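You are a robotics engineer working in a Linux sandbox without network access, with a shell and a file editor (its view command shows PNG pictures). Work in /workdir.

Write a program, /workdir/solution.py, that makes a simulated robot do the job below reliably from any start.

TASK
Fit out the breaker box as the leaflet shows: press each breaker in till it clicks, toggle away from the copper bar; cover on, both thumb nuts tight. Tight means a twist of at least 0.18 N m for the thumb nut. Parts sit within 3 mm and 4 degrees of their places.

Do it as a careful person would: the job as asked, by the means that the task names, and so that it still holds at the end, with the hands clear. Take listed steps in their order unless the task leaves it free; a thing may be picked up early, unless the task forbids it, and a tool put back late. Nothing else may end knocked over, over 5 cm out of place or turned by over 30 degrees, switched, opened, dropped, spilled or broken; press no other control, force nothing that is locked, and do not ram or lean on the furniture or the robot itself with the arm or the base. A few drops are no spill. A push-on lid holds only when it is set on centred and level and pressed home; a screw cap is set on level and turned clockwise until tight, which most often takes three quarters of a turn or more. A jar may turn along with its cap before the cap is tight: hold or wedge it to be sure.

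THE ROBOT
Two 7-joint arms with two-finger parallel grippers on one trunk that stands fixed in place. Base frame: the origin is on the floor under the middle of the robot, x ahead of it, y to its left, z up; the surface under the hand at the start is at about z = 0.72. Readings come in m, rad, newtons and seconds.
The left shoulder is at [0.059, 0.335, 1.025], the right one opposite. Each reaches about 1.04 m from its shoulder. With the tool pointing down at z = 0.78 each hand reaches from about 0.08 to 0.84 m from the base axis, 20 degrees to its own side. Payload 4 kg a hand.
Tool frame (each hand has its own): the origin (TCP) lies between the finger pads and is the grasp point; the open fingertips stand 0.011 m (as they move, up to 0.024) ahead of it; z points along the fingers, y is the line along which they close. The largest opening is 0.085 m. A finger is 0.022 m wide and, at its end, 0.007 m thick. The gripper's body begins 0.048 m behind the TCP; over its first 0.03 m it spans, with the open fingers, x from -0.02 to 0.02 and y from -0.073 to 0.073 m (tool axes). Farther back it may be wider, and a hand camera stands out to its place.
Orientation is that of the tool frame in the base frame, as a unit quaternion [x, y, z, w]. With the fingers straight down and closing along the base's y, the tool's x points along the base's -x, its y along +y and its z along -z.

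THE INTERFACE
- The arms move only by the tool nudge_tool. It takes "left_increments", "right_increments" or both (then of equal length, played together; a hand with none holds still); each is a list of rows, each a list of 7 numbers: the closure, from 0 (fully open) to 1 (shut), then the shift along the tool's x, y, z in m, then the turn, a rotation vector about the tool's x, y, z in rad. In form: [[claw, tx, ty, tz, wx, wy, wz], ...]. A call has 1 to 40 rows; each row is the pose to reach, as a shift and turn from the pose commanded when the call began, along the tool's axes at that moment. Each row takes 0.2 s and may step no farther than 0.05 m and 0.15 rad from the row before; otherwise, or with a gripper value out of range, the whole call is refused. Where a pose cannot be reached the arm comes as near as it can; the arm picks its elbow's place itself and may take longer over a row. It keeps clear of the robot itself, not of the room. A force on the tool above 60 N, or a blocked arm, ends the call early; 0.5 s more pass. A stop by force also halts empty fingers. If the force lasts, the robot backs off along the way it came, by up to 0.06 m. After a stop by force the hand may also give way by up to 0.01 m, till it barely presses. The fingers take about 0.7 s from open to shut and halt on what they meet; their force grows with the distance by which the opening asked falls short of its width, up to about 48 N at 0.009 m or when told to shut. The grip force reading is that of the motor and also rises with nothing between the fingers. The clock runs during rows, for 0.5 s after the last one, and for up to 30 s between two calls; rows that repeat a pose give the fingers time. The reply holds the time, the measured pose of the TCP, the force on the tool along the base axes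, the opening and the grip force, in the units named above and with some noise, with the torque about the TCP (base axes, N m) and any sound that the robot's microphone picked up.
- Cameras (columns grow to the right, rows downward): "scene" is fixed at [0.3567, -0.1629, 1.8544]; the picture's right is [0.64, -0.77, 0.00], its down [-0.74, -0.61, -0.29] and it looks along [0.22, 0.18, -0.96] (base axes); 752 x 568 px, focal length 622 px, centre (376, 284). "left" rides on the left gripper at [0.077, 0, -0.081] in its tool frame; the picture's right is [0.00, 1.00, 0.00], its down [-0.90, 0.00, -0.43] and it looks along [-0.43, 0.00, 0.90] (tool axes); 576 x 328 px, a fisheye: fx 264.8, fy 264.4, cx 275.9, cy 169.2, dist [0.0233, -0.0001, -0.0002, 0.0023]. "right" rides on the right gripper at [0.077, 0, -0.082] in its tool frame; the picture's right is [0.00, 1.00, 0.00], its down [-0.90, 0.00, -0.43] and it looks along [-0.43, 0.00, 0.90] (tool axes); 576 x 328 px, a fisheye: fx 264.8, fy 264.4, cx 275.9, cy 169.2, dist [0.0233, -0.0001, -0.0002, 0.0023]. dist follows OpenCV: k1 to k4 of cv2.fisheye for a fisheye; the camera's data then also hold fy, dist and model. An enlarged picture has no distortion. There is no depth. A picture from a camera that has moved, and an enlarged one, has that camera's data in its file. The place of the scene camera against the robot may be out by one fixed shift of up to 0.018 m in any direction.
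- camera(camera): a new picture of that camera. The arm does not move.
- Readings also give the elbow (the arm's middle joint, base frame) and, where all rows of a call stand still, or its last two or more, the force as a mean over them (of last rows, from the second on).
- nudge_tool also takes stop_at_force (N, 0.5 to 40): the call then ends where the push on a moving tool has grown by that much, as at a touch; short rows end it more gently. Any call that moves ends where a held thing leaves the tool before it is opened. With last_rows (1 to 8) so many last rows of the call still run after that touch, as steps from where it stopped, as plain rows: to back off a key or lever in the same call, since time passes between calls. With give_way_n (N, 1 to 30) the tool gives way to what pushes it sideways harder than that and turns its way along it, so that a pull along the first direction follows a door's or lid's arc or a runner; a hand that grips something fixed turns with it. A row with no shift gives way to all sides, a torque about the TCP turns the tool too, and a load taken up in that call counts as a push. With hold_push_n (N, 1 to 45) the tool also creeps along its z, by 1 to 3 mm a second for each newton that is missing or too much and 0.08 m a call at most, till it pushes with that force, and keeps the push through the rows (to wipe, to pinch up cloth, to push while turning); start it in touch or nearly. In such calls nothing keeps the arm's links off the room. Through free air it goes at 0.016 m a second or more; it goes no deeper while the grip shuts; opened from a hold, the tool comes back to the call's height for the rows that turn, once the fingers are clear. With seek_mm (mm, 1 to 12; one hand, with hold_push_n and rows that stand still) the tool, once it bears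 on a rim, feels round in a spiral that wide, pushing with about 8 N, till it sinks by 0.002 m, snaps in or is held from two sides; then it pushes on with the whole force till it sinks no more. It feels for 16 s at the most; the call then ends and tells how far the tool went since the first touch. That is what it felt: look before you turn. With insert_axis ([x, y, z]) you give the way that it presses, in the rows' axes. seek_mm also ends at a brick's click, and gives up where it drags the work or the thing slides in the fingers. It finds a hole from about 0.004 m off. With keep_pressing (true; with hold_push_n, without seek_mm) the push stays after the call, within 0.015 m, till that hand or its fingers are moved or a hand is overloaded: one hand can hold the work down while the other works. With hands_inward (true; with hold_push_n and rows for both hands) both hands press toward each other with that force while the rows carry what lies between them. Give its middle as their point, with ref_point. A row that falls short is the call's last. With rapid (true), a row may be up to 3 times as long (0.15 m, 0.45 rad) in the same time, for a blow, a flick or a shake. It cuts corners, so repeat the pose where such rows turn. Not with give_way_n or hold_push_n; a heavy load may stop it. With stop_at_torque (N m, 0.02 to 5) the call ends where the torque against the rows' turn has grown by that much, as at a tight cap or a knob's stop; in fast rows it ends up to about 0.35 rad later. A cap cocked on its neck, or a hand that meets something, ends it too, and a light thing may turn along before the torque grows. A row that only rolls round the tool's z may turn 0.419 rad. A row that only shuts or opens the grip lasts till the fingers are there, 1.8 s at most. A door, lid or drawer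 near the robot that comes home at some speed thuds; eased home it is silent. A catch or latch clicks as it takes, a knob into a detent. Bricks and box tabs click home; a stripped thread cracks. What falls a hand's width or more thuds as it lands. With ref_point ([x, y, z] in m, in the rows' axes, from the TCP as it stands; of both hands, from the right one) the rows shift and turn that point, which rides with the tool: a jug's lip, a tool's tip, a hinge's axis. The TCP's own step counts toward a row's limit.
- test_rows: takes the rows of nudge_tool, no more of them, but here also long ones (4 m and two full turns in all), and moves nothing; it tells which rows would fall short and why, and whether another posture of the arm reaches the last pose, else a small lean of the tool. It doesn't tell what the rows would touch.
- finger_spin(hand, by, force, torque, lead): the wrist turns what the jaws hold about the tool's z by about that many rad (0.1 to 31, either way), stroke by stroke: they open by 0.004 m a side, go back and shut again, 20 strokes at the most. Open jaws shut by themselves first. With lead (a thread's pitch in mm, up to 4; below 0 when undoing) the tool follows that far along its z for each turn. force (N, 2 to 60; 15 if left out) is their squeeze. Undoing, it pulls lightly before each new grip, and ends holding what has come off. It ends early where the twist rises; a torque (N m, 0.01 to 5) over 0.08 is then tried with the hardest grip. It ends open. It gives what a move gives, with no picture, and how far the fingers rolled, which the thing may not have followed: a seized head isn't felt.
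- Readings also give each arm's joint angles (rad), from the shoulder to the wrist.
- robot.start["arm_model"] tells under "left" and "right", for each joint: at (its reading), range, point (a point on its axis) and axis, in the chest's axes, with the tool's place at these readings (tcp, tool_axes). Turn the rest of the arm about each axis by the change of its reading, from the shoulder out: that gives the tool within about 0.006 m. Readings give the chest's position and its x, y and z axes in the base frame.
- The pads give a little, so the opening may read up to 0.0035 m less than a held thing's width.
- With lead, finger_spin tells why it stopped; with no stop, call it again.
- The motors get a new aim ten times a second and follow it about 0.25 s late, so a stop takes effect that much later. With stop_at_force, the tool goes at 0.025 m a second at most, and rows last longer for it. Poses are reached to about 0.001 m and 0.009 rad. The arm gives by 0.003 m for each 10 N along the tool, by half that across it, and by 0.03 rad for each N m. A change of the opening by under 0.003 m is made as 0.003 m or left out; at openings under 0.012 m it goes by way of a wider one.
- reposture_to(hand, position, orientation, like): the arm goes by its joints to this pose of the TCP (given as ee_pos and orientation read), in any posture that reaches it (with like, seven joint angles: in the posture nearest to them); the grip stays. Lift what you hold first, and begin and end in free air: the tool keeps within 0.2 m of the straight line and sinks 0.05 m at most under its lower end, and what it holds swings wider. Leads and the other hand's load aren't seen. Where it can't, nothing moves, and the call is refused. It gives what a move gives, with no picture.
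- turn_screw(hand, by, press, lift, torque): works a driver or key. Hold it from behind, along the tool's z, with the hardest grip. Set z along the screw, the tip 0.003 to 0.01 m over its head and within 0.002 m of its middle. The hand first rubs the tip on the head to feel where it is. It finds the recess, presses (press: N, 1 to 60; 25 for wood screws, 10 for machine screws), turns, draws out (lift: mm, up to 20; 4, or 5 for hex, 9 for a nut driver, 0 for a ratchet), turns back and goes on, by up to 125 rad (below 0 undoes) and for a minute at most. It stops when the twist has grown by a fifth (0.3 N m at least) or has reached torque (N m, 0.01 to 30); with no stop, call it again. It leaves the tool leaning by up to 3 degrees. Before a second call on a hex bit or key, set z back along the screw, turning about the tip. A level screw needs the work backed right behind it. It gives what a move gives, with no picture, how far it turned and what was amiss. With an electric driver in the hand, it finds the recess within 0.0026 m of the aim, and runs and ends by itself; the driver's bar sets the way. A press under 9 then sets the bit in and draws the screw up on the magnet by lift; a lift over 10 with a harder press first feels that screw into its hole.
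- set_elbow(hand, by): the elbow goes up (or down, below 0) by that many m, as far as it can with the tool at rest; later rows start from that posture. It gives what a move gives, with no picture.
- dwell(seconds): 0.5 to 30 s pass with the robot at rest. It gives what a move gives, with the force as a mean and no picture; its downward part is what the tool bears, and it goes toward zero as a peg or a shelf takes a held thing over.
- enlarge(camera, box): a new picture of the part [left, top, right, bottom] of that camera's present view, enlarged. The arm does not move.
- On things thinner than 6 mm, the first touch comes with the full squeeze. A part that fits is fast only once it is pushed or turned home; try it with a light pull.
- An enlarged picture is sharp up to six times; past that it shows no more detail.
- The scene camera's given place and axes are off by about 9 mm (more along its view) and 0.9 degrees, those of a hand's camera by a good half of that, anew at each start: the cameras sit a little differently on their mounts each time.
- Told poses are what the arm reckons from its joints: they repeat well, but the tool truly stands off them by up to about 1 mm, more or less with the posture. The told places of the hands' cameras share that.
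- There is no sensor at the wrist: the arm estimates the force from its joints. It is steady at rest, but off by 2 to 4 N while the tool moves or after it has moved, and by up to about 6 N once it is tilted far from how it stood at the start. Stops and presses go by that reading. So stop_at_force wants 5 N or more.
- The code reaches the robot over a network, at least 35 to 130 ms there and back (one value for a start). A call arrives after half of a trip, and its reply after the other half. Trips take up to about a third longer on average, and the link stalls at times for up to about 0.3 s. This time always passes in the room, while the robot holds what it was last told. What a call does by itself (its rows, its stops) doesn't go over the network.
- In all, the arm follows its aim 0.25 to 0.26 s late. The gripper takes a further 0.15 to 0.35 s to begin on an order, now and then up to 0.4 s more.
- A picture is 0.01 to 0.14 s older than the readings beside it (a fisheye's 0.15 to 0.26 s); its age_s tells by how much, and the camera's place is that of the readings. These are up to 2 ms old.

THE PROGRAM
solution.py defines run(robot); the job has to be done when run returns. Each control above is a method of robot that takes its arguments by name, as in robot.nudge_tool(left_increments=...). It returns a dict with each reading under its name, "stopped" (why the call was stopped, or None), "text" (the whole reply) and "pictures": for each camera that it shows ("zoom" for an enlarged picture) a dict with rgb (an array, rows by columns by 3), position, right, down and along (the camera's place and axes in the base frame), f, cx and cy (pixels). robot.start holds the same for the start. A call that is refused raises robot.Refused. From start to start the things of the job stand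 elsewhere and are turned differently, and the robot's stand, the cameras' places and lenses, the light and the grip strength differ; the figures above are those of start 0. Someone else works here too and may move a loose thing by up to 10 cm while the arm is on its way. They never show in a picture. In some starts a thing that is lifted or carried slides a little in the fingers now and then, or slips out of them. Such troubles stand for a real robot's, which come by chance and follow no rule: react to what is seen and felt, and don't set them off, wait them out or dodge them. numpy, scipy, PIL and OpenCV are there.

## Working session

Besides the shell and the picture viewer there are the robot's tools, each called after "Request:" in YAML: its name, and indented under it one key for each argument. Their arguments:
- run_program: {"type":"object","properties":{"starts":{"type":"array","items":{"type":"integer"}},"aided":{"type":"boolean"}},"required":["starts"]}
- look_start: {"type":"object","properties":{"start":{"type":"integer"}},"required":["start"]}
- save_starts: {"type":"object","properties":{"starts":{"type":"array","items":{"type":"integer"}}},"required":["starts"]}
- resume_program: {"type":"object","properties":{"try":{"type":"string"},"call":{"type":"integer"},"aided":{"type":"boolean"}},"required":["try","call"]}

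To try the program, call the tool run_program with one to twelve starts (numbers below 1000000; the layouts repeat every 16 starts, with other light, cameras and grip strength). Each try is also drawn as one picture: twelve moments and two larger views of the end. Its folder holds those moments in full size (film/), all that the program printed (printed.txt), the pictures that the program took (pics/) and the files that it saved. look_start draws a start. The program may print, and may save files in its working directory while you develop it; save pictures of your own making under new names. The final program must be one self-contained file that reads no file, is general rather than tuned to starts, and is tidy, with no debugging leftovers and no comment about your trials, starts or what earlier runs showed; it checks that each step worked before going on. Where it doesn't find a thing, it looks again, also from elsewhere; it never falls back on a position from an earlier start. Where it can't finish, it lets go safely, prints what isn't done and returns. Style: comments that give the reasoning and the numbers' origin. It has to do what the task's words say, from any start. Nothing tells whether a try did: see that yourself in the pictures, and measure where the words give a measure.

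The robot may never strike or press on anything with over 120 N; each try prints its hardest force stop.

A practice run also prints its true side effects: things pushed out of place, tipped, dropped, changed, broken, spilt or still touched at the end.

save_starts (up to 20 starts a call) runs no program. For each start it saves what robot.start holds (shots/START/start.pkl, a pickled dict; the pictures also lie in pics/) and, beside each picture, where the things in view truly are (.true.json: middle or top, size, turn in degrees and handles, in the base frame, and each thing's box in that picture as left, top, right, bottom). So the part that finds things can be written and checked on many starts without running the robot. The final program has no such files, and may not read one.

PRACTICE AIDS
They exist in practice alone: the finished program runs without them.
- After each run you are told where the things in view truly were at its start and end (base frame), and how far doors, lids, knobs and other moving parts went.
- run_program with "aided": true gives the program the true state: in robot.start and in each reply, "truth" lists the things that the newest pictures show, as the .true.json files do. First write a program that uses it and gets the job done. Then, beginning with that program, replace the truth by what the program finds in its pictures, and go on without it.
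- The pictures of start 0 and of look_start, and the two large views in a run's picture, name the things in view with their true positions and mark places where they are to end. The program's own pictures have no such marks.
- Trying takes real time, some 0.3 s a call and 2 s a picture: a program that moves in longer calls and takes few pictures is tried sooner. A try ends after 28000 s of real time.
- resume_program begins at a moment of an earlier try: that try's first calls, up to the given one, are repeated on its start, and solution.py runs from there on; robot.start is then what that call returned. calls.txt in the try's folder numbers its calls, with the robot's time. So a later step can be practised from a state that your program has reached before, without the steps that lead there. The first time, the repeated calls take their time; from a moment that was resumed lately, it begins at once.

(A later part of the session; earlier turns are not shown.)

View /tmp/m.png

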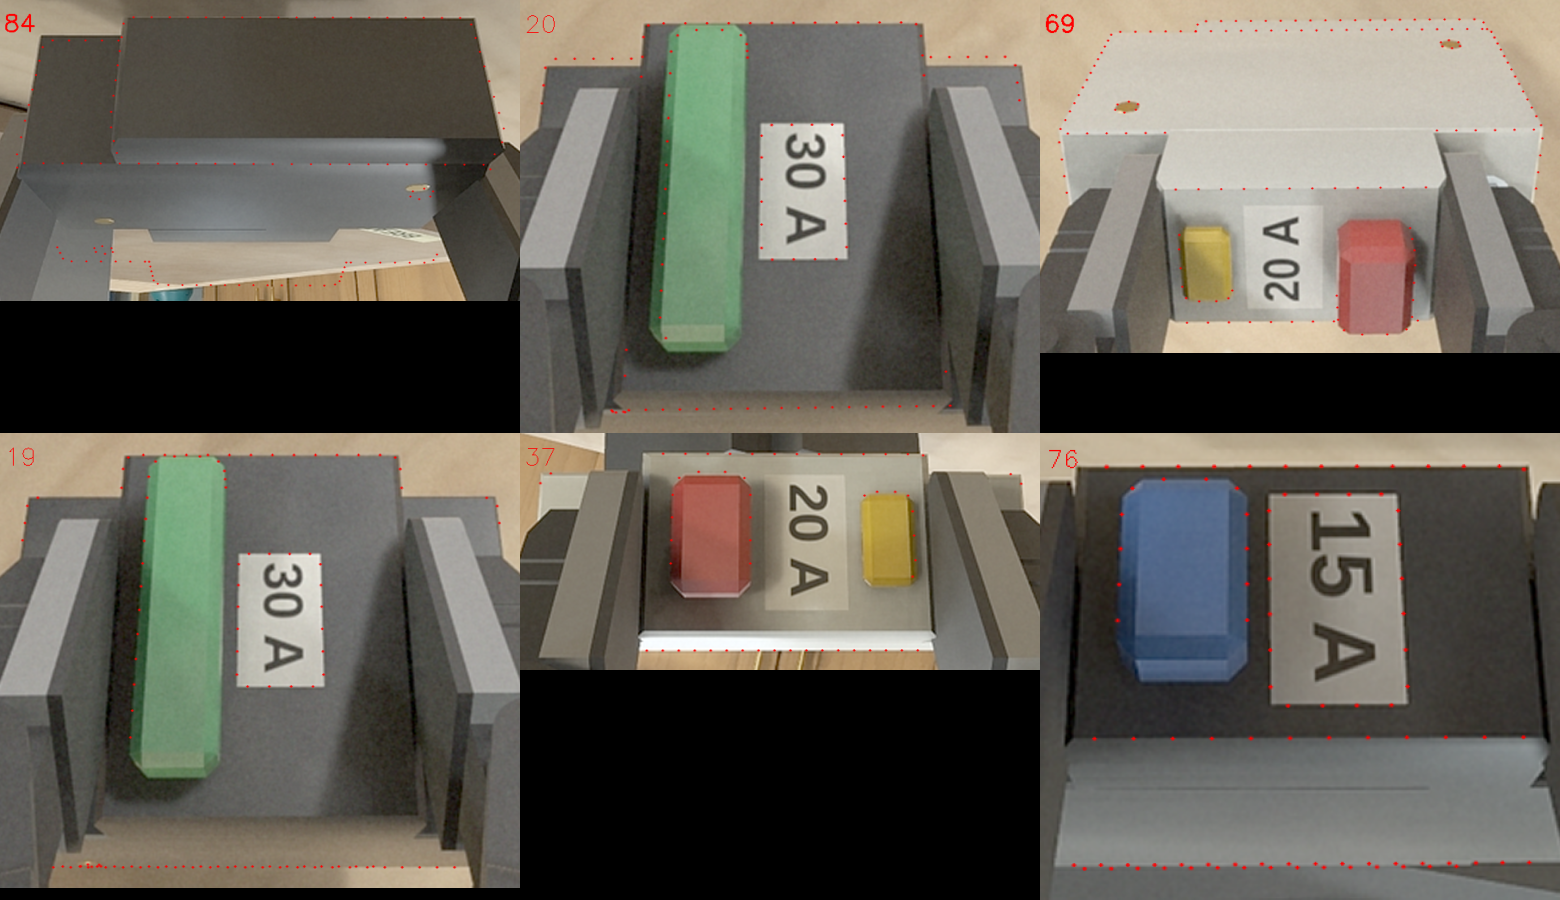

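```bash
cd /workdir && ls && wc -l src/* && cat build.sh && cat src/p0_head.py src/p1_shapes.py
```

```text
build.sh
dev
pics
runs
shots
solution.py
src
start0
tools
   92 src/p0_head.py
  180 src/p1_shapes.py
  219 src/p2_vision.py
  182 src/p2b_find.py
  150 src/p3_arm.py
  198 src/p4_plan.py
  279 src/p5_bench.py
  296 src/p6_job.py
 1596 total
#!/bin/bash
# build.sh dev|final [extra files]
cd /workdir
cat src/p0_head.py src/p1_shapes.py src/p2_vision.py src/p2b_find.py src/p3_arm.py src/p4_plan.py src/p5_bench.py src/p6_job.py > solution.py
if [ "$1" = dev ]; then shift; cat "$@" dev/hooks.py </dev/null >> solution.py; fi
python3 -m py_compile solution.py && wc -l solution.py; rm -rf __pycache__
"""Fit out the breaker box: seven breakers, the cover and two thumb nuts.

Every thing is a small solid model whose edges are fitted to the hand cameras' pictures.
A breaker has to go in upright, held by its nose, as its neighbours leave no room at its
sides. One that lies is therefore first stood up on the bare table and then taken again.

Poses are 4 x 4 matrices in the base frame. Lengths are in m, those of the models in mm.
"""
from functools import cached_property, lru_cache
from itertools import product

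import cv2
import numpy as np
from scipy.optimize import least_squares
from scipy.spatial import ConvexHull
from scipy.spatial.transform import Rotation

MM = 0.001
DEG = np.pi / 180


class Trouble(Exception):
    """A step did not work. The text says what was seen or felt."""


# ---------------------------------------------------------------------------- poses

def pose(position=(0, 0, 0), rotation=None):
    result = np.eye(4)
    result[:3, 3] = position
    if rotation is not None:
        result[:3, :3] = rotation
    return result


def shift(x=0.0, y=0.0, z=0.0):
    return pose((x, y, z))


def turn(x=0.0, y=0.0, z=0.0):
    return pose(rotation=Rotation.from_rotvec([x, y, z]).as_matrix())


def from_vector(vector):
    """The pose of a shift (three numbers) and a rotation vector (three more)."""
    return pose(vector[:3], Rotation.from_rotvec(vector[3:6]).as_matrix())


def to_vector(transform):
    return np.r_[transform[:3, 3], Rotation.from_matrix(transform[:3, :3]).as_rotvec()]


def inverse(transform):
    return np.linalg.inv(transform)


def apply(transform, points):
    return np.asarray(points) @ transform[:3, :3].T + transform[:3, 3]


def gap(a, b):
    """Distance and angle between two poses."""
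    vector = to_vector(inverse(a) @ b)
    return np.linalg.norm(vector[:3]), np.linalg.norm(vector[3:])


def heading(transform):
    """Direction of a pose's x axis, seen from above."""
    return np.arctan2(transform[1, 0], transform[0, 0])


def levelled(transform):
    return pose(transform[:3, 3]) @ turn(z=heading(transform))


def unit(vectors):
    return vectors / np.maximum(np.linalg.norm(vectors, axis=-1, keepdims=True), 1e-12)


def swing(a, b):
    """Rotation vector of the shortest turn from direction a to direction b."""
    axis = np.cross(a, b)
    return unit(axis) * np.arctan2(np.linalg.norm(axis), np.dot(a, b))


def between(a, b, count):
    """Poses on the straight way from a (left out) to b."""
    vector = to_vector(inverse(a) @ b)
    return [a @ from_vector(vector * k / count) for k in range(1, count + 1)]


FINGERS_DOWN = turn(y=np.pi)


# ---------------------------------------------------------------------------- shapes

def block(x, y, z):
    return np.array(list(product(x, y, z)), float)


def circle(radius, z, x=0.0, y=0.0, count=16):
    angles = np.arange(count + 1) * 2 * np.pi / count
    return np.c_[x + radius * np.cos(angles), y + radius * np.sin(angles), np.full(count + 1, z)]


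def cylinder(radius, z, x=0.0, y=0.0, count=16):
    return np.vstack([circle(radius, level, x, y, count) for level in z])


def mirrored(parts, axis):
    """The parts, and their mirror images across one axis."""
    flip = np.where(np.arange(3) == axis, -1, 1)
    return [np.array(part, float) * sign for part in parts for sign in (1, flip)]


def steps_along(a, b, spacing):
    count = max(1, round(np.linalg.norm(b - a) / spacing))
    return a + (np.arange(count)[:, None] + 0.5) / count * (b - a)


class Shape:
    """A thing as convex solids, each given by its corners in mm.

    Its edges are sampled for the fit to a picture: those of the solids, but for the
    `plain` ones that show none to rely on, and the further `lines`.
    """

    def __init__(self, solids=(), plain=(), lines=(), spacing=4.0):
        hulls = [ConvexHull(np.array(corners) * MM) for corners in (*solids, *plain)]
        faces = [np.unique(hull.equations.round(7), axis=0) for hull in hulls]
        self.planes = np.vstack(faces)
        self.firsts = np.cumsum([0] + [len(f) for f in faces[:-1]])
        self.corners = np.vstack([hull.points[hull.vertices] for hull in hulls])
        self.bounds = np.array([self.corners.min(axis=0), self.corners.max(axis=0)])
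        self.middle = self.bounds.mean(axis=0)
        self.radius = np.linalg.norm(self.corners - self.middle, axis=1).max()
        self.hulls, self.spacing = hulls, spacing * MM
        samples = [np.empty((0, 12))]
        for index, hull in enumerate(hulls):
            for a, b, first, second in self.edges_of(hull):
                points = steps_along(a, b, spacing * MM)
                # Where an edge touches another solid, it is a seam or lies in a dark corner.
                free = np.delete(self.depths(points), index, axis=1).min(axis=1, initial=1) > 0.6 * MM
                if index < len(solids):
                    samples += [np.r_[p, unit(b - a), first, second] for p in points[free]]
        for line in lines:
            line = np.array(line) * MM
            for a, b in zip(line, line[1:]):
                samples += [np.r_[p, unit(b - a), np.zeros(6)] for p in steps_along(a, b, spacing * MM)]
        self.points, self.tangents, *self.normals = np.split(np.vstack(samples), 4, axis=1)

    @cached_property
    def skin(self):
        """Points all over the surface, the corners among them."""
        points = []
        for hull in self.hulls:
            for a, b, c in hull.points[hull.simplices]:
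                count = int(np.linalg.norm([a - b, b - c, c - a], axis=1).max() / self.spacing) + 1
                i, j = np.array(np.triu_indices(count + 1))[:, :, None] / count
                points.append(a + j * (b - a) + i * (c - b))
        points = np.vstack(points)
        firsts = np.unique(np.rint(points / self.spacing), axis=0, return_index=True)[1]
        return np.vstack([points[firsts], self.corners])

    @staticmethod
    def edges_of(hull):
        for face, neighbours in enumerate(hull.neighbors):
            for corner, other in enumerate(neighbours):
                first, second = hull.equations[[face, other], :3]
                if face < other and first @ second < 0.9999:
                    yield *hull.points[np.delete(hull.simplices[face], corner)], first, second

    def depths(self, points):
        """How far each point lies outside each solid, at least."""
        return np.maximum.reduceat(points @ self.planes[:, :3].T + self.planes[:, 3], self.firsts, axis=1)

    def hides(self, eye, points, margin=-0.3 * MM):
        """Whether the solids, grown by the margin, lie between the eye and each point."""
        height = self.planes[:, :3] @ eye + self.planes[:, 3] - margin
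        rate = (points - eye) @ self.planes[:, :3].T
        crossing = -height / np.where(np.abs(rate) < 1e-12, 1e-12, rate)
        enter = np.maximum.reduceat(np.where(rate < 0, crossing, 0), self.firsts, axis=1)
        leave = np.minimum.reduceat(np.where(rate < 0, 1, np.minimum(crossing, 1)), self.firsts, axis=1)
        return np.any(enter < leave, axis=1)


# The sizes below were measured in the hand cameras' pictures and with the fingers.
PITCH = 25.4                               # of the slots
BOX_TOP = 65.6
STUD_X, STUD_TOP = 130.0, 77.0
SEAT = 12.0                                # a breaker's base over the box's, once clicked in
SHOULDER, NOSE_TOP = 50.0, 65.5
TOGGLE = np.array([0.0, -10.0, 71.0]) * MM


def breaker_solids(slots):
    """x across its thickness, y toward the notch for the copper bar, z up from its base."""
    half = slots * PITCH / 2 - 0.2
    sides, inset = (-half, half), (2 - half, half - 2)
    return [block(sides, (-37, 37), (8.5, SHOULDER)),
            np.vstack([block(sides, (-36.5, 21), (6, 8.5)), block(inset, (-35, 20), (0,))]),
            block((0.3 - half, half - 0.3), (-20, 20), (SHOULDER, NOSE_TOP)),
            block((4 - half, half - 4), (-15, -5), (NOSE_TOP, 75))]


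def slot_seat(before, slots):
    """Where a breaker sits in the box, with so many of the eight slots taken to its left."""
    return np.array([(before + slots / 2 - 4) * PITCH, 0.0, SEAT])


def box_shape(widths=()):
    """The box, with breakers of these widths in it.

    x along the slots from left to right, y toward the copper bar, z up from its base.
    """
    taken = sum(widths)
    breakers = [solid + slot_seat(sum(widths[:k]), slots)
                for k, slots in enumerate(widths) for solid in breaker_solids(slots)]
    bar = [block(((taken - 4) * PITCH - 0.2, 101.8), (23.3, 35.9), (SEAT, 19.8))] if taken < 8 else []
    return Shape(mirrored([block((-149.9, 149.9), (77.2, 79.9), (0, BOX_TOP))], 1)
                 + mirrored([block((147.2, 149.9), (-79.9, 79.9), (0, BOX_TOP)),
                             block((116, 147.2), (-13.6, 13.6), (63.3, 65.3))], 0) + bar + breakers,
                 plain=mirrored([block((-104, 104), (38, 43.5), (0, 26))], 1)
                 + mirrored([cylinder(3, (65, STUD_TOP), STUD_X, count=8)], 0)
                 + [block((-150, 150), (-80, 80), (0, 2)), block((-104, 104), (-38, 38), (0, SEAT))],
                 spacing=5)


BOX = box_shape()

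# The same axes as the box's; z up from its underside.
PLATE, HANDLE_Y, HANDLE_TOP = 2.5, 52.0, 27.0
COVER = Shape(mirrored([block((-153, 153), (21, 83), (0, PLATE)),
                        block((-30, 30), (HANDLE_Y - 6, HANDLE_Y + 6), (PLATE, HANDLE_TOP))], 1)
              + mirrored([block((103, 153), (-21, 21), (0, PLATE))], 0),
              lines=mirrored([circle(4.5, PLATE, STUD_X, count=12)], 0), spacing=6)

# z along the thread, up from the hub's end.
NUT_TOP = 17.0
NUT = Shape([cylinder(13, (6, NUT_TOP), count=24), cylinder(7, (0, 6))],
            lines=[circle(3, NUT_TOP, count=12)])


def fingertip(opening):
    """How far the tips stand ahead of the TCP: each finger swings on a link of 57.15 mm."""
    return (np.sqrt(57.15 ** 2 - (opening / MM / 2 - 5.44) ** 2) - 32.4) * MM


@lru_cache(maxsize=None)
def gripper_shape(millimetres):
    """The fingers at an opening, and the palm, in the tool frame."""
    y, tip = millimetres / 2, fingertip(millimetres * MM) / MM
    finger = [block((-11, 11), (y, y + 7.5), (tip - 37.5, tip)),
              block((-7.5, 7.5), (y + 7.5, y + 12.5), (tip - 44, tip - 6)),
              np.vstack([block((-19.5, 19.5), (y + 2, y + 28), (tip - 44,)),
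                         block((-19.5, 19.5), (5, 67), (-92, -76))])]
    return Shape(plain=mirrored(finger, 1) + [block((-20, 20), (-41, 41), (-100, -48))], spacing=7)


# What lies behind the palm: its housing, the camera with its bracket, and the wrist.
WRIST = Shape(plain=[cylinder(38, (-100, -140), count=12), block((-54, -28), (-15, 15), (-118, -82)),
                     block((62, 100), (-16, 16), (-120, -80)), block((0, 82), (-48, 48), (-165, -137)),
                     cylinder(55, (-140, -360), count=12)], spacing=18)

# The open pads' outlines as the hand's own camera sees them.
PADS = Shape(plain=[block((-20, 20), (-41, 41), (-100, -60))], spacing=1, lines=mirrored(
    [[(-11, 42.6, -24), (-11, 42.6, 3)], [(-4, 42.6, 10.9), (4, 42.6, 10.9)],
     [(9.5, 43.5, 9.4), (9.5, 48.5, 9.4)], [(11, 49.05, 0), (11, 49.05, 5)]], 1))

# The board that the kit lies on, and the leaflet that leans behind it, each from the table up.
BOARD = Shape([block((-480, 480), (-160, 160), (0, 12))], spacing=12)
LEAFLET = Shape([[(x, y, z) for x in (-210, 210) for y, z in ((0, 0), (135, 265), (190, 0))]], spacing=12)
```

```bash
cd /workdir && cat src/p2_vision.py src/p2b_find.py
```

```text
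# ---------------------------------------------------------------------------- seeing

def told_camera(picture):
    axes = np.array([picture["right"], picture["down"], picture["along"]]).T
    return pose(picture["position"], Rotation.from_matrix(axes).as_matrix())


class View:
    """A hand camera's picture, with the way from points to its pixels and back."""

    # Brightness, red against blue, green against both. Colour counts for more than
    # brightness, as a shadow's edge has none.
    CHANNELS = np.float32([[1 / 3, 1 / 3, 1 / 3], [0.9, 0, -0.9], [-0.5, 1, -0.5]])

    def __init__(self, picture, hand):
        self.hand, self.told = hand, told_camera(picture)
        self.tool = self.told @ inverse(hand.lens)
        self.focal = np.array([picture["f"], picture.get("fy", picture["f"])])
        self.centre = np.array([picture["cx"], picture["cy"]]) - 0.5
        self.distortion = picture.get("dist")
        self.rgb = cv2.GaussianBlur(np.float32(picture["rgb"]), (0, 0), 0.7)
        self.size = np.array(self.rgb.shape[1::-1])
        self.gripper = gripper_shape(round(hand.read("grip_width") / MM))
        self.tints = {}

    @cached_property
    def unblocked(self):
        """The pixels that show the room, and neither the hand nor the picture's rim."""
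        grid = np.stack(np.meshgrid(*(np.linspace(0, n - 1, n // 4) for n in self.size)), axis=-1)
        free = self.shows(self.camera[:3, 3] + 0.3 * self.rays(grid.reshape(-1, 2)))
        free = np.uint8(free.reshape(grid.shape[:2]))
        return cv2.resize(free, self.size, interpolation=cv2.INTER_NEAREST) > 0

    @property
    def camera(self):
        return self.told @ self.hand.mount

    def bend(self, angle):
        return angle * np.polyval(np.r_[self.distortion[::-1], 1], angle ** 2)

    def pixels(self, local):
        """Pixels of points in the camera's frame."""
        across, depth = local[..., :2], local[..., 2:]
        if self.distortion is None:
            return across / np.maximum(depth, 1e-4) * self.focal + self.centre
        angle = np.arctan2(np.linalg.norm(across, axis=-1, keepdims=True), depth)
        return unit(across) * self.bend(angle) * self.focal + self.centre

    def project(self, points):
        return self.pixels(apply(inverse(self.camera), points))

    def rays(self, pixels):
        across = (np.asarray(pixels) - self.centre) / self.focal
        radius = np.linalg.norm(across, axis=-1, keepdims=True)
        if self.distortion is None:
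            angle = np.arctan(radius)
        else:
            table = np.linspace(0, 1.5, 200)
            angle = np.interp(radius, self.bend(table), table)
        return np.concatenate([unit(across) * np.sin(angle), np.cos(angle)], -1) @ self.camera[:3, :3].T

    def ground(self, pixels, height):
        """Where the pixels' rays come down to a height."""
        eye, rays = self.camera[:3, 3], self.rays(pixels)
        return eye + rays * (height - eye[2]) / np.minimum(rays[..., 2:], -0.05)

    def framed(self, points):
        """Whether the points lie in the picture; the fisheye's ends 60 degrees off its axis."""
        local = apply(inverse(self.camera), points)
        pixels = self.pixels(local)
        return (np.all((pixels > 3) & (pixels < self.size - 4), axis=-1)
                & (unit(local)[..., 2] > 0.52))

    def shows(self, points, others=()):
        """Whether the points lie in the picture and behind neither the hand nor a thing."""
        eye, seen = self.camera[:3, 3], self.framed(points)
        for shape, place, margin in [(self.gripper, self.tool, 1.0 * MM),
                                     *((thing.shape, thing.pose, 0.0) for thing in others)]:
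            back = inverse(place)
            seen[seen] = ~shape.hides(apply(back, eye), apply(back, points[seen]), margin)
        return seen

    def sample(self, image, pixels):
        flat = np.float32(pixels).reshape(len(pixels), -1, 2)
        values = cv2.remap(image, flat, None, cv2.INTER_LINEAR, borderMode=cv2.BORDER_REPLICATE)
        return values.reshape(pixels.shape[:-1] + image.shape[2:])

    def visible_edges(self, shape, place, others):
        """The indices of the shape's edge samples that this view should show."""
        eye = apply(inverse(place), self.camera[:3, 3])
        sight = unit(eye - shape.points)
        first, second = (np.sum(normal * sight, axis=1) for normal in shape.normals)
        sharp = np.sum(shape.normals[0] * shape.normals[1], axis=1) < 0.6
        # A crease shows if a face beside it does, a round surface only at its outline.
        shown = (first * second <= 0) | (sharp & (np.minimum(first, second) > 0.15))
        shown &= np.abs(np.sum(shape.tangents * sight, axis=1)) < 0.95
        index = np.flatnonzero(shown)
        index = index[~shape.hides(eye, shape.points[index])]
        points = apply(place, shape.points[index])
        return index[self.framed(points) if others is None else self.shows(points, others)]

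    def match(self, shape, place, index, reach):
        """Looks across each edge sample, as far as reach, for the picture's own edge.

        Gives the samples in the camera's frame, the direction looked in, the distance
        found along it, that distance's standard error, how clear the edge is (0 to 1),
        and how surely it should show: a crease between faces of one colour often doesn't.
        """
        relative = inverse(self.camera) @ place
        local = apply(relative, shape.points[index])
        tangents = shape.tangents[index] @ relative[:3, :3].T
        across = unit(np.cross(tangents, local))
        pixels = self.pixels(local)
        along = unit(self.pixels(local + 1e-4 * tangents) - pixels)
        normal = along[:, ::-1] * [1, -1]
        scale = np.sum((self.pixels(local + 1e-4 * across) - pixels) * normal, axis=1) / 1e-4
        normal, scale = normal * np.sign(scale)[:, None], np.abs(scale)
        span = np.maximum(reach * scale, 2.0)
        stride = np.maximum(span / 14, 0.75)[:, None]
        offsets = np.arange(-16, 17) * stride
        grid = (pixels[:, None, None] + offsets[:, :, None, None] * normal[:, None, None]
                + np.array([-1.5, 0, 1.5])[:, None] * along[:, None, None])
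        profile = self.sample(self.rgb, grid).mean(axis=2) @ self.CHANNELS.T
        change = profile[:, 2:] - profile[:, :-2]
        strength = np.linalg.norm(change, axis=2)
        middle, left, right = strength[:, 1:-1], strength[:, :-2], strength[:, 2:]
        # Contrast is taken against the local brightness, so black on dark grey counts too.
        contrast = middle / (profile[:, 2:-2, 0] + 40)
        clear = np.clip((contrast - 0.025) / 0.1, 0, None) ** 0.5
        nearness = np.exp(-0.7 * (offsets[:, 2:-2] / span[:, None]) ** 2)
        merit = clear * nearness * ((middle >= left) & (middle > right)
                                    & (np.abs(offsets[:, 2:-2]) <= span[:, None]))
        best = np.arange(len(index)), merit.argmax(axis=1)
        fraction = 0.5 * (right - left)[best] / np.maximum((2 * middle - left - right)[best], 1e-3)
        found = offsets[:, 2:-2][best] + np.clip(fraction, -0.5, 0.5) * stride[:, 0]
        # Half a pixel, and 0.3 mm for the model and for the arm's own reckoning.
        error = np.hypot(0.5 / scale, 0.3 * MM)
        crease = np.all([np.sum(normals[index] @ relative[:3, :3].T * local, axis=1) < 0
                         for normals in shape.normals], axis=0)
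        return (local, across, found / scale, error, np.minimum(clear[best], 1) * (merit[best] > 0),
                np.where(crease, 0.3, 1.0))


def robust_step(table, reach, stiffness, total):
    """One round of least squares, which lets go of edges that don't go with the rest.

    Each row of the table holds an edge sample's derivatives, then what match found.
    Gives the step, and the share of the samples that bear it out.
    """
    jacobian, (distance, error, clear, due) = table[:, :-4], table[:, -4:].T
    step = np.zeros(len(total))
    for softness in (0.9, 0.45, 0.3, 0.3):
        excess = (distance - jacobian @ step) / np.maximum(1.5 * error, softness * reach)
        # Samples along one edge share their errors, so each counts for a fifth.
        weighted = jacobian.T * clear / (5 * error ** 2 * (1 + excess ** 2) ** 2)
        step = np.linalg.solve(weighted @ jacobian + stiffness, weighted @ distance - stiffness @ total)
    return step, np.average(clear * (np.abs(distance - jacobian @ step) < 2 * error), weights=due)


def moved(place, step, pivot):
    """A pose shifted, and turned about a point of its own, along the base's axes."""
    centre = shift(*apply(place, pivot))
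    return centre @ from_vector(step) @ inverse(centre) @ place


def fit(shape, place, views, leeway, reaches, others=(), axes=np.eye(3)):
    """Moves a shape till its edges lie on those in the views.

    leeway: how far (one sigma) it may lie off the given place, along and about the
    axes. reaches: how far to look for the edges, round by round, in mm.
    Gives the pose and the share of the visible edges that the pictures bear out.
    """
    frame = np.kron(np.eye(2), axes)
    stiffness, total, support = frame @ np.diag(1 / np.square(leeway)) @ frame.T, np.zeros(6), 0.0
    for reach in np.array(reaches) * MM:
        shown = [(view, view.visible_edges(shape, place, others)) for view in views]
        shown = [(view, index) for view, index in shown if len(index) >= 8]
        if not shown:
            return place, 0.0
        parts = []
        for view, index in shown:
            local, across, *rest = view.match(shape, place, index, reach)
            lever = apply(view.camera, local) - apply(place, shape.middle)
            across = across @ view.camera[:3, :3].T
            parts.append(np.column_stack([across, np.cross(lever, across), *rest]))
        step, support = robust_step(np.vstack(parts), reach, stiffness, total)
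        place, total = moved(place, step, shape.middle), total + step
    return place, support


def calibrate(hand, views, box, reaches, leeway):
    """Fits how the camera sits on its mount, and with it the box's pose.

    The pads fix the camera's place. The box, level and seen from several sides, fixes
    its turn. The mount is off by some 5 mm and 0.5 degrees.
    """
    stiffness = np.diag(1 / np.square(np.r_[[6 * MM] * 3, [0.6 * DEG] * 3, leeway]))
    total = np.zeros(6)
    for reach in np.array(reaches) * MM:
        parts = []
        for view, on_box in product(views, (False, True) if box is not None else (False,)):
            shape, place = (BOX, box) if on_box else (PADS, view.tool)
            index = view.visible_edges(shape, place, () if on_box else None)
            if len(index) >= 8:
                local, across, *rest = view.match(shape, place, index, reach)
                way = across @ view.camera[:3, :3].T * on_box
                lever = apply(view.camera, local) - apply(place, shape.middle)
                parts.append(np.column_stack([-across, -np.cross(local, across),
                                              way, np.cross(lever, way), *rest]))
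        if not parts:
            return box, 0.0
        table = np.vstack(parts)
        step, support = robust_step(table, reach, stiffness, np.r_[to_vector(hand.mount), total])
        hand.mount, total = hand.mount @ from_vector(step[:6]), total + step[6:]
        if box is not None:
            box = moved(box, step[6:], BOX.middle)
    return box, support


# ---------------------------------------------------------------------------- finding things

def ramp(value, low, high):
    return np.clip((value - low) / (high - low), 0, 1)


def tint(name, rgb):
    """How well white-balanced pixels go with a colour, from 0 to 1.

    The bounds lie midway between what the pictures show of it and of the things around it.
    """
    r, g, b = np.moveaxis(rgb, -1, 0)
    wood = ramp((r - b) / (r + b + 20), 0.06, 0.12)
    return {"wood": lambda: wood,
            "grey": lambda: 1 - wood,
            "black": lambda: (1 - wood) * ramp(g, 165, 125),
            "dark": lambda: (1 - wood) * ramp(g, 110, 70),
            "white": lambda: (1 - wood) * ramp(g, 65, 100),
            "blue": lambda: ramp((b - r) / (b + 20), 0.17, 0.3),
            "green": lambda: ramp((g - np.maximum(r, b)) / (g + 20), 0.06, 0.14),
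            "red": lambda: ramp((r - g - 1.5 * np.abs(g - b)) / (r + 20), 0.12, 0.25),
            "copper": lambda: ramp((r - g) / (r + 20), 0.22, 0.32),
            "brass": lambda: ramp((2 * g - r - b) / (r + 20), 0.09, 0.16) * (r > 0.95 * g)}[name]()


def lattice(x, y, z):
    return block(x, y, z) * MM


class Kind:
    """What the things of one sort look like and how they may lie.

    paints: (colour, points that show it, weight); the first one's middle is looked for first.
    rests: the ways it may lie, as turns. yaws: how many headings to try.
    """

    def __init__(self, name, shape, paints, rests, yaws, grain):
        self.name, self.shape, self.paints, self.yaws, self.grain = name, shape, paints, yaws, grain
        self.rests = [shift(z=-apply(rest, shape.corners)[:, 2].min()) @ rest for rest in rests]


ON_SIDES = [turn(y=np.pi / 2), turn(y=-np.pi / 2)]
ON_ENDS = [turn(x=np.pi / 2), turn(x=-np.pi / 2)]


def breaker_kind(name, slots, body, toggle):
    sides = np.array([-1, 1]) * (slots * PITCH / 2 - 4)
    inside = np.vstack([lattice(sides, (-33, -11, 11, 33), (13, 29, 46)),
                        lattice(sides, (-32, -8, 16), (4,)), lattice(sides, (-16, 14), (58,))])
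    kind = Kind(name, Shape(breaker_solids(slots)), [(toggle, TOGGLE + lattice(sides / 2, (-2, 2), (0,)), 1),
                                             (body, inside, 3)],
                [np.eye(4), *ON_SIDES, *ON_ENDS], 24, 4 * MM)
    kind.slots = slots
    return kind


DOUBLE = breaker_kind("double breaker", 2, "black", "green")
GROUND_FAULT = breaker_kind("ground-fault breaker", 1, "white", "red")
SINGLE = breaker_kind("single breaker", 1, "black", "blue")
# From left to right, as the leaflet shows.
ROW = [DOUBLE, GROUND_FAULT, SINGLE, SINGLE, GROUND_FAULT, SINGLE, SINGLE]

NUT_KIND = Kind("thumb nut", NUT, [("brass", circle(9, 11.5, count=8)[1:] * MM, 1)],
                [turn(y=angle * DEG) for angle in (0, 55, 90, 180)], 12, 4 * MM)
COVER_KIND = Kind("cover", COVER, [
    ("dark", lattice((-22, 0, 22), (HANDLE_Y,), (20,)), 1),
    ("dark", lattice((-22, 0, 22), (-HANDLE_Y,), (20,)), 1),
    ("white", lattice((-145, -105, -65, 65, 105, 145), (-75, -30, 30, 75), (PLATE,)), 3),
    ("wood", lattice((-80, -40, 0, 40, 80), (0,), (PLATE,)), 1)], [np.eye(4)], 72, 8 * MM)
BOX_KIND = Kind("box", BOX, [
    ("copper", lattice(np.arange(-96, 97, 24), (29.5,), (20,)), 2),
    ("dark", lattice(np.arange(-96, 97, 48), (-25, 5), (SEAT,)), 1),
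    ("grey", lattice((-143, -70, 0, 70, 143), (-73, 73), (BOX_TOP,)), 1)], [np.eye(4)], 72, 8 * MM)


class Thing:
    def __init__(self, kind, place, shape=None):
        self.kind, self.pose = kind, place
        self.shape = shape or kind.shape

    @property
    def middle(self):
        return apply(self.pose, self.shape.middle)


def colour_at(views, colour, points, others=()):
    """The colour's match at the points in each view, and whether that view shows them."""
    flat = points.reshape(-1, 3)
    values, seen = np.zeros((2, len(views), len(flat)), np.float32)
    for k, view in enumerate(views):
        if colour not in view.tints:
            view.tints[colour] = tint(colour, view.rgb * view.hand.balance)
        column, row = np.clip(np.rint(view.project(flat)).astype(int), 0, view.size - 1).T
        seen[k] = view.unblocked[row, column] & (view.shows(flat, others) if others else True)
        values[k] = view.tints[colour][row, column] * seen[k]
    shape = (len(views), *points.shape[:-1])
    return values.reshape(shape), seen.reshape(shape)


def likeness(kind, places, views, others=()):
    """How well the colours in the views go with a thing at each of the poses, from 0 to 1."""
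    total = 0
    for colour, points, weight in kind.paints:
        world = points @ places[:, :3, :3].transpose(0, 2, 1) + places[:, None, :3, 3]
        values, seen = colour_at(views, colour, world, others)
        total += weight * values.sum(axis=(0, 2)) / np.maximum(seen.sum(axis=(0, 2)), len(points) / 2)
    return total / sum(weight for *_, weight in kind.paints)


def guesses(kind, views, centre, extent, levels, others):
    """Poses within the extent of the centre that the colours allow, the likeliest first."""
    colour, points, _ = kind.paints[0]
    axes = [np.arange(c - e, c + e, kind.grain) for c, e in zip(centre, extent)]
    found, scores = [np.empty((0, 4, 4))], [[]]
    for rest, level in product(kind.rests, levels):
        mark = apply(rest, points.mean(axis=0))
        grid = np.stack(np.meshgrid(*axes, [level + mark[2]]), axis=-1).reshape(-1, 3)
        grid = grid[colour_at(views, colour, grid)[0].max(axis=0) > 0.5]
        values, seen = colour_at(views, colour, grid, others)
        # The mark may be hidden behind the thing itself in some views, but not in most.
        grid = grid[values.sum(axis=0) > 0.3 * np.maximum(seen.sum(axis=0), 1)]
        if len(grid) == 0:
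            continue
        round_from_above = kind.shape is NUT and abs(rest[2, 2]) > 0.99
        for yaw in np.linspace(0, 2 * np.pi, 1 if round_from_above else kind.yaws, endpoint=False):
            places = np.tile(turn(z=yaw) @ shift(*-mark) @ rest, (len(grid), 1, 1))
            places[:, :3, 3] += grid
            found.append(places)
            scores.append(likeness(kind, places, views))
    scores = np.concatenate(scores)
    order = np.argsort(-scores)
    return np.vstack(found)[order[scores[order] > 0.55]]


# How far a guess may be off. What lies over the board's edge leans by up to 20 degrees.
ROUGH = [8 * MM] * 3 + [15 * DEG] * 3
ROUGH_LEVEL = [15 * MM, 15 * MM, 6 * MM, 0.1 * DEG, 0.1 * DEG, 10 * DEG]


def merit(kind, place, views, leeway, reaches, others, axes=np.eye(3)):
    """Fits a pose, and rates it by edges and colours together."""
    place, support = fit(kind.shape, place, views, leeway, reaches, others, axes)
    return support * likeness(kind, place[None], views, others)[0], place


def find(kind, views, centre, extent, levels, others=(), most=1):
    """The things of a kind that the views show near the centre, as (merit, thing)."""
    places = guesses(kind, views, centre[:2], extent, levels, others)
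    leeway = ROUGH if len(kind.rests) > 1 else ROUGH_LEVEL
    mark, results = kind.paints[0][1].mean(axis=0), []
    for _ in range(most + 4):
        if len(places) == 0:
            break
        # Take the guesses round the best one's mark, and of those each way of lying once.
        marks = places[:, :3, :3] @ mark + places[:, :3, 3]
        near = np.linalg.norm((marks - marks[0])[:, :2], axis=1) < 16 * MM
        group, places, tries = places[near], places[~near], []
        while len(group) and len(tries) < 12:
            tries.append(group[0])
            group = group[np.sum(group[:, :3, :3] * group[0, :3, :3], axis=(1, 2)) < 1 + 2 * np.cos(20 * DEG)]
        middle = apply(tries[0], kind.shape.middle)
        useful = sorted((view for view in views if view.shows(middle[None], others)[0]),
                        key=lambda view: np.linalg.norm(view.camera[:3, 3] - middle))[:3] or views[-1:]
        rated = [merit(kind, place, useful, leeway, (9, 6, 4, 2.5), others) for place in tries]
        rated = [merit(kind, place, useful, leeway, (4, 3, 2, 1.5, 1.5), others)
                 for _, place in sorted(rated, key=lambda pair: -pair[0])[:3]]
        value, place = max(rated, key=lambda pair: pair[0])
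        results.append((value, Thing(kind, place)))
    kept = []
    for value, thing in sorted(results, key=lambda pair: -pair[0]):
        rivals = [*others, *(other for _, other in kept)]
        if value > 0.3 and not any(overlap(thing, other) for other in rivals):
            kept.append((value, thing))
    return kept[:most]


def overlap(a, b):
    """Whether two things would take up the same room."""
    inner = a.shape.middle + 0.6 * (a.shape.skin - a.shape.middle)
    return np.mean(b.shape.depths(apply(inverse(b.pose) @ a.pose, inner)).min(axis=1) < 0) > 0.05
```

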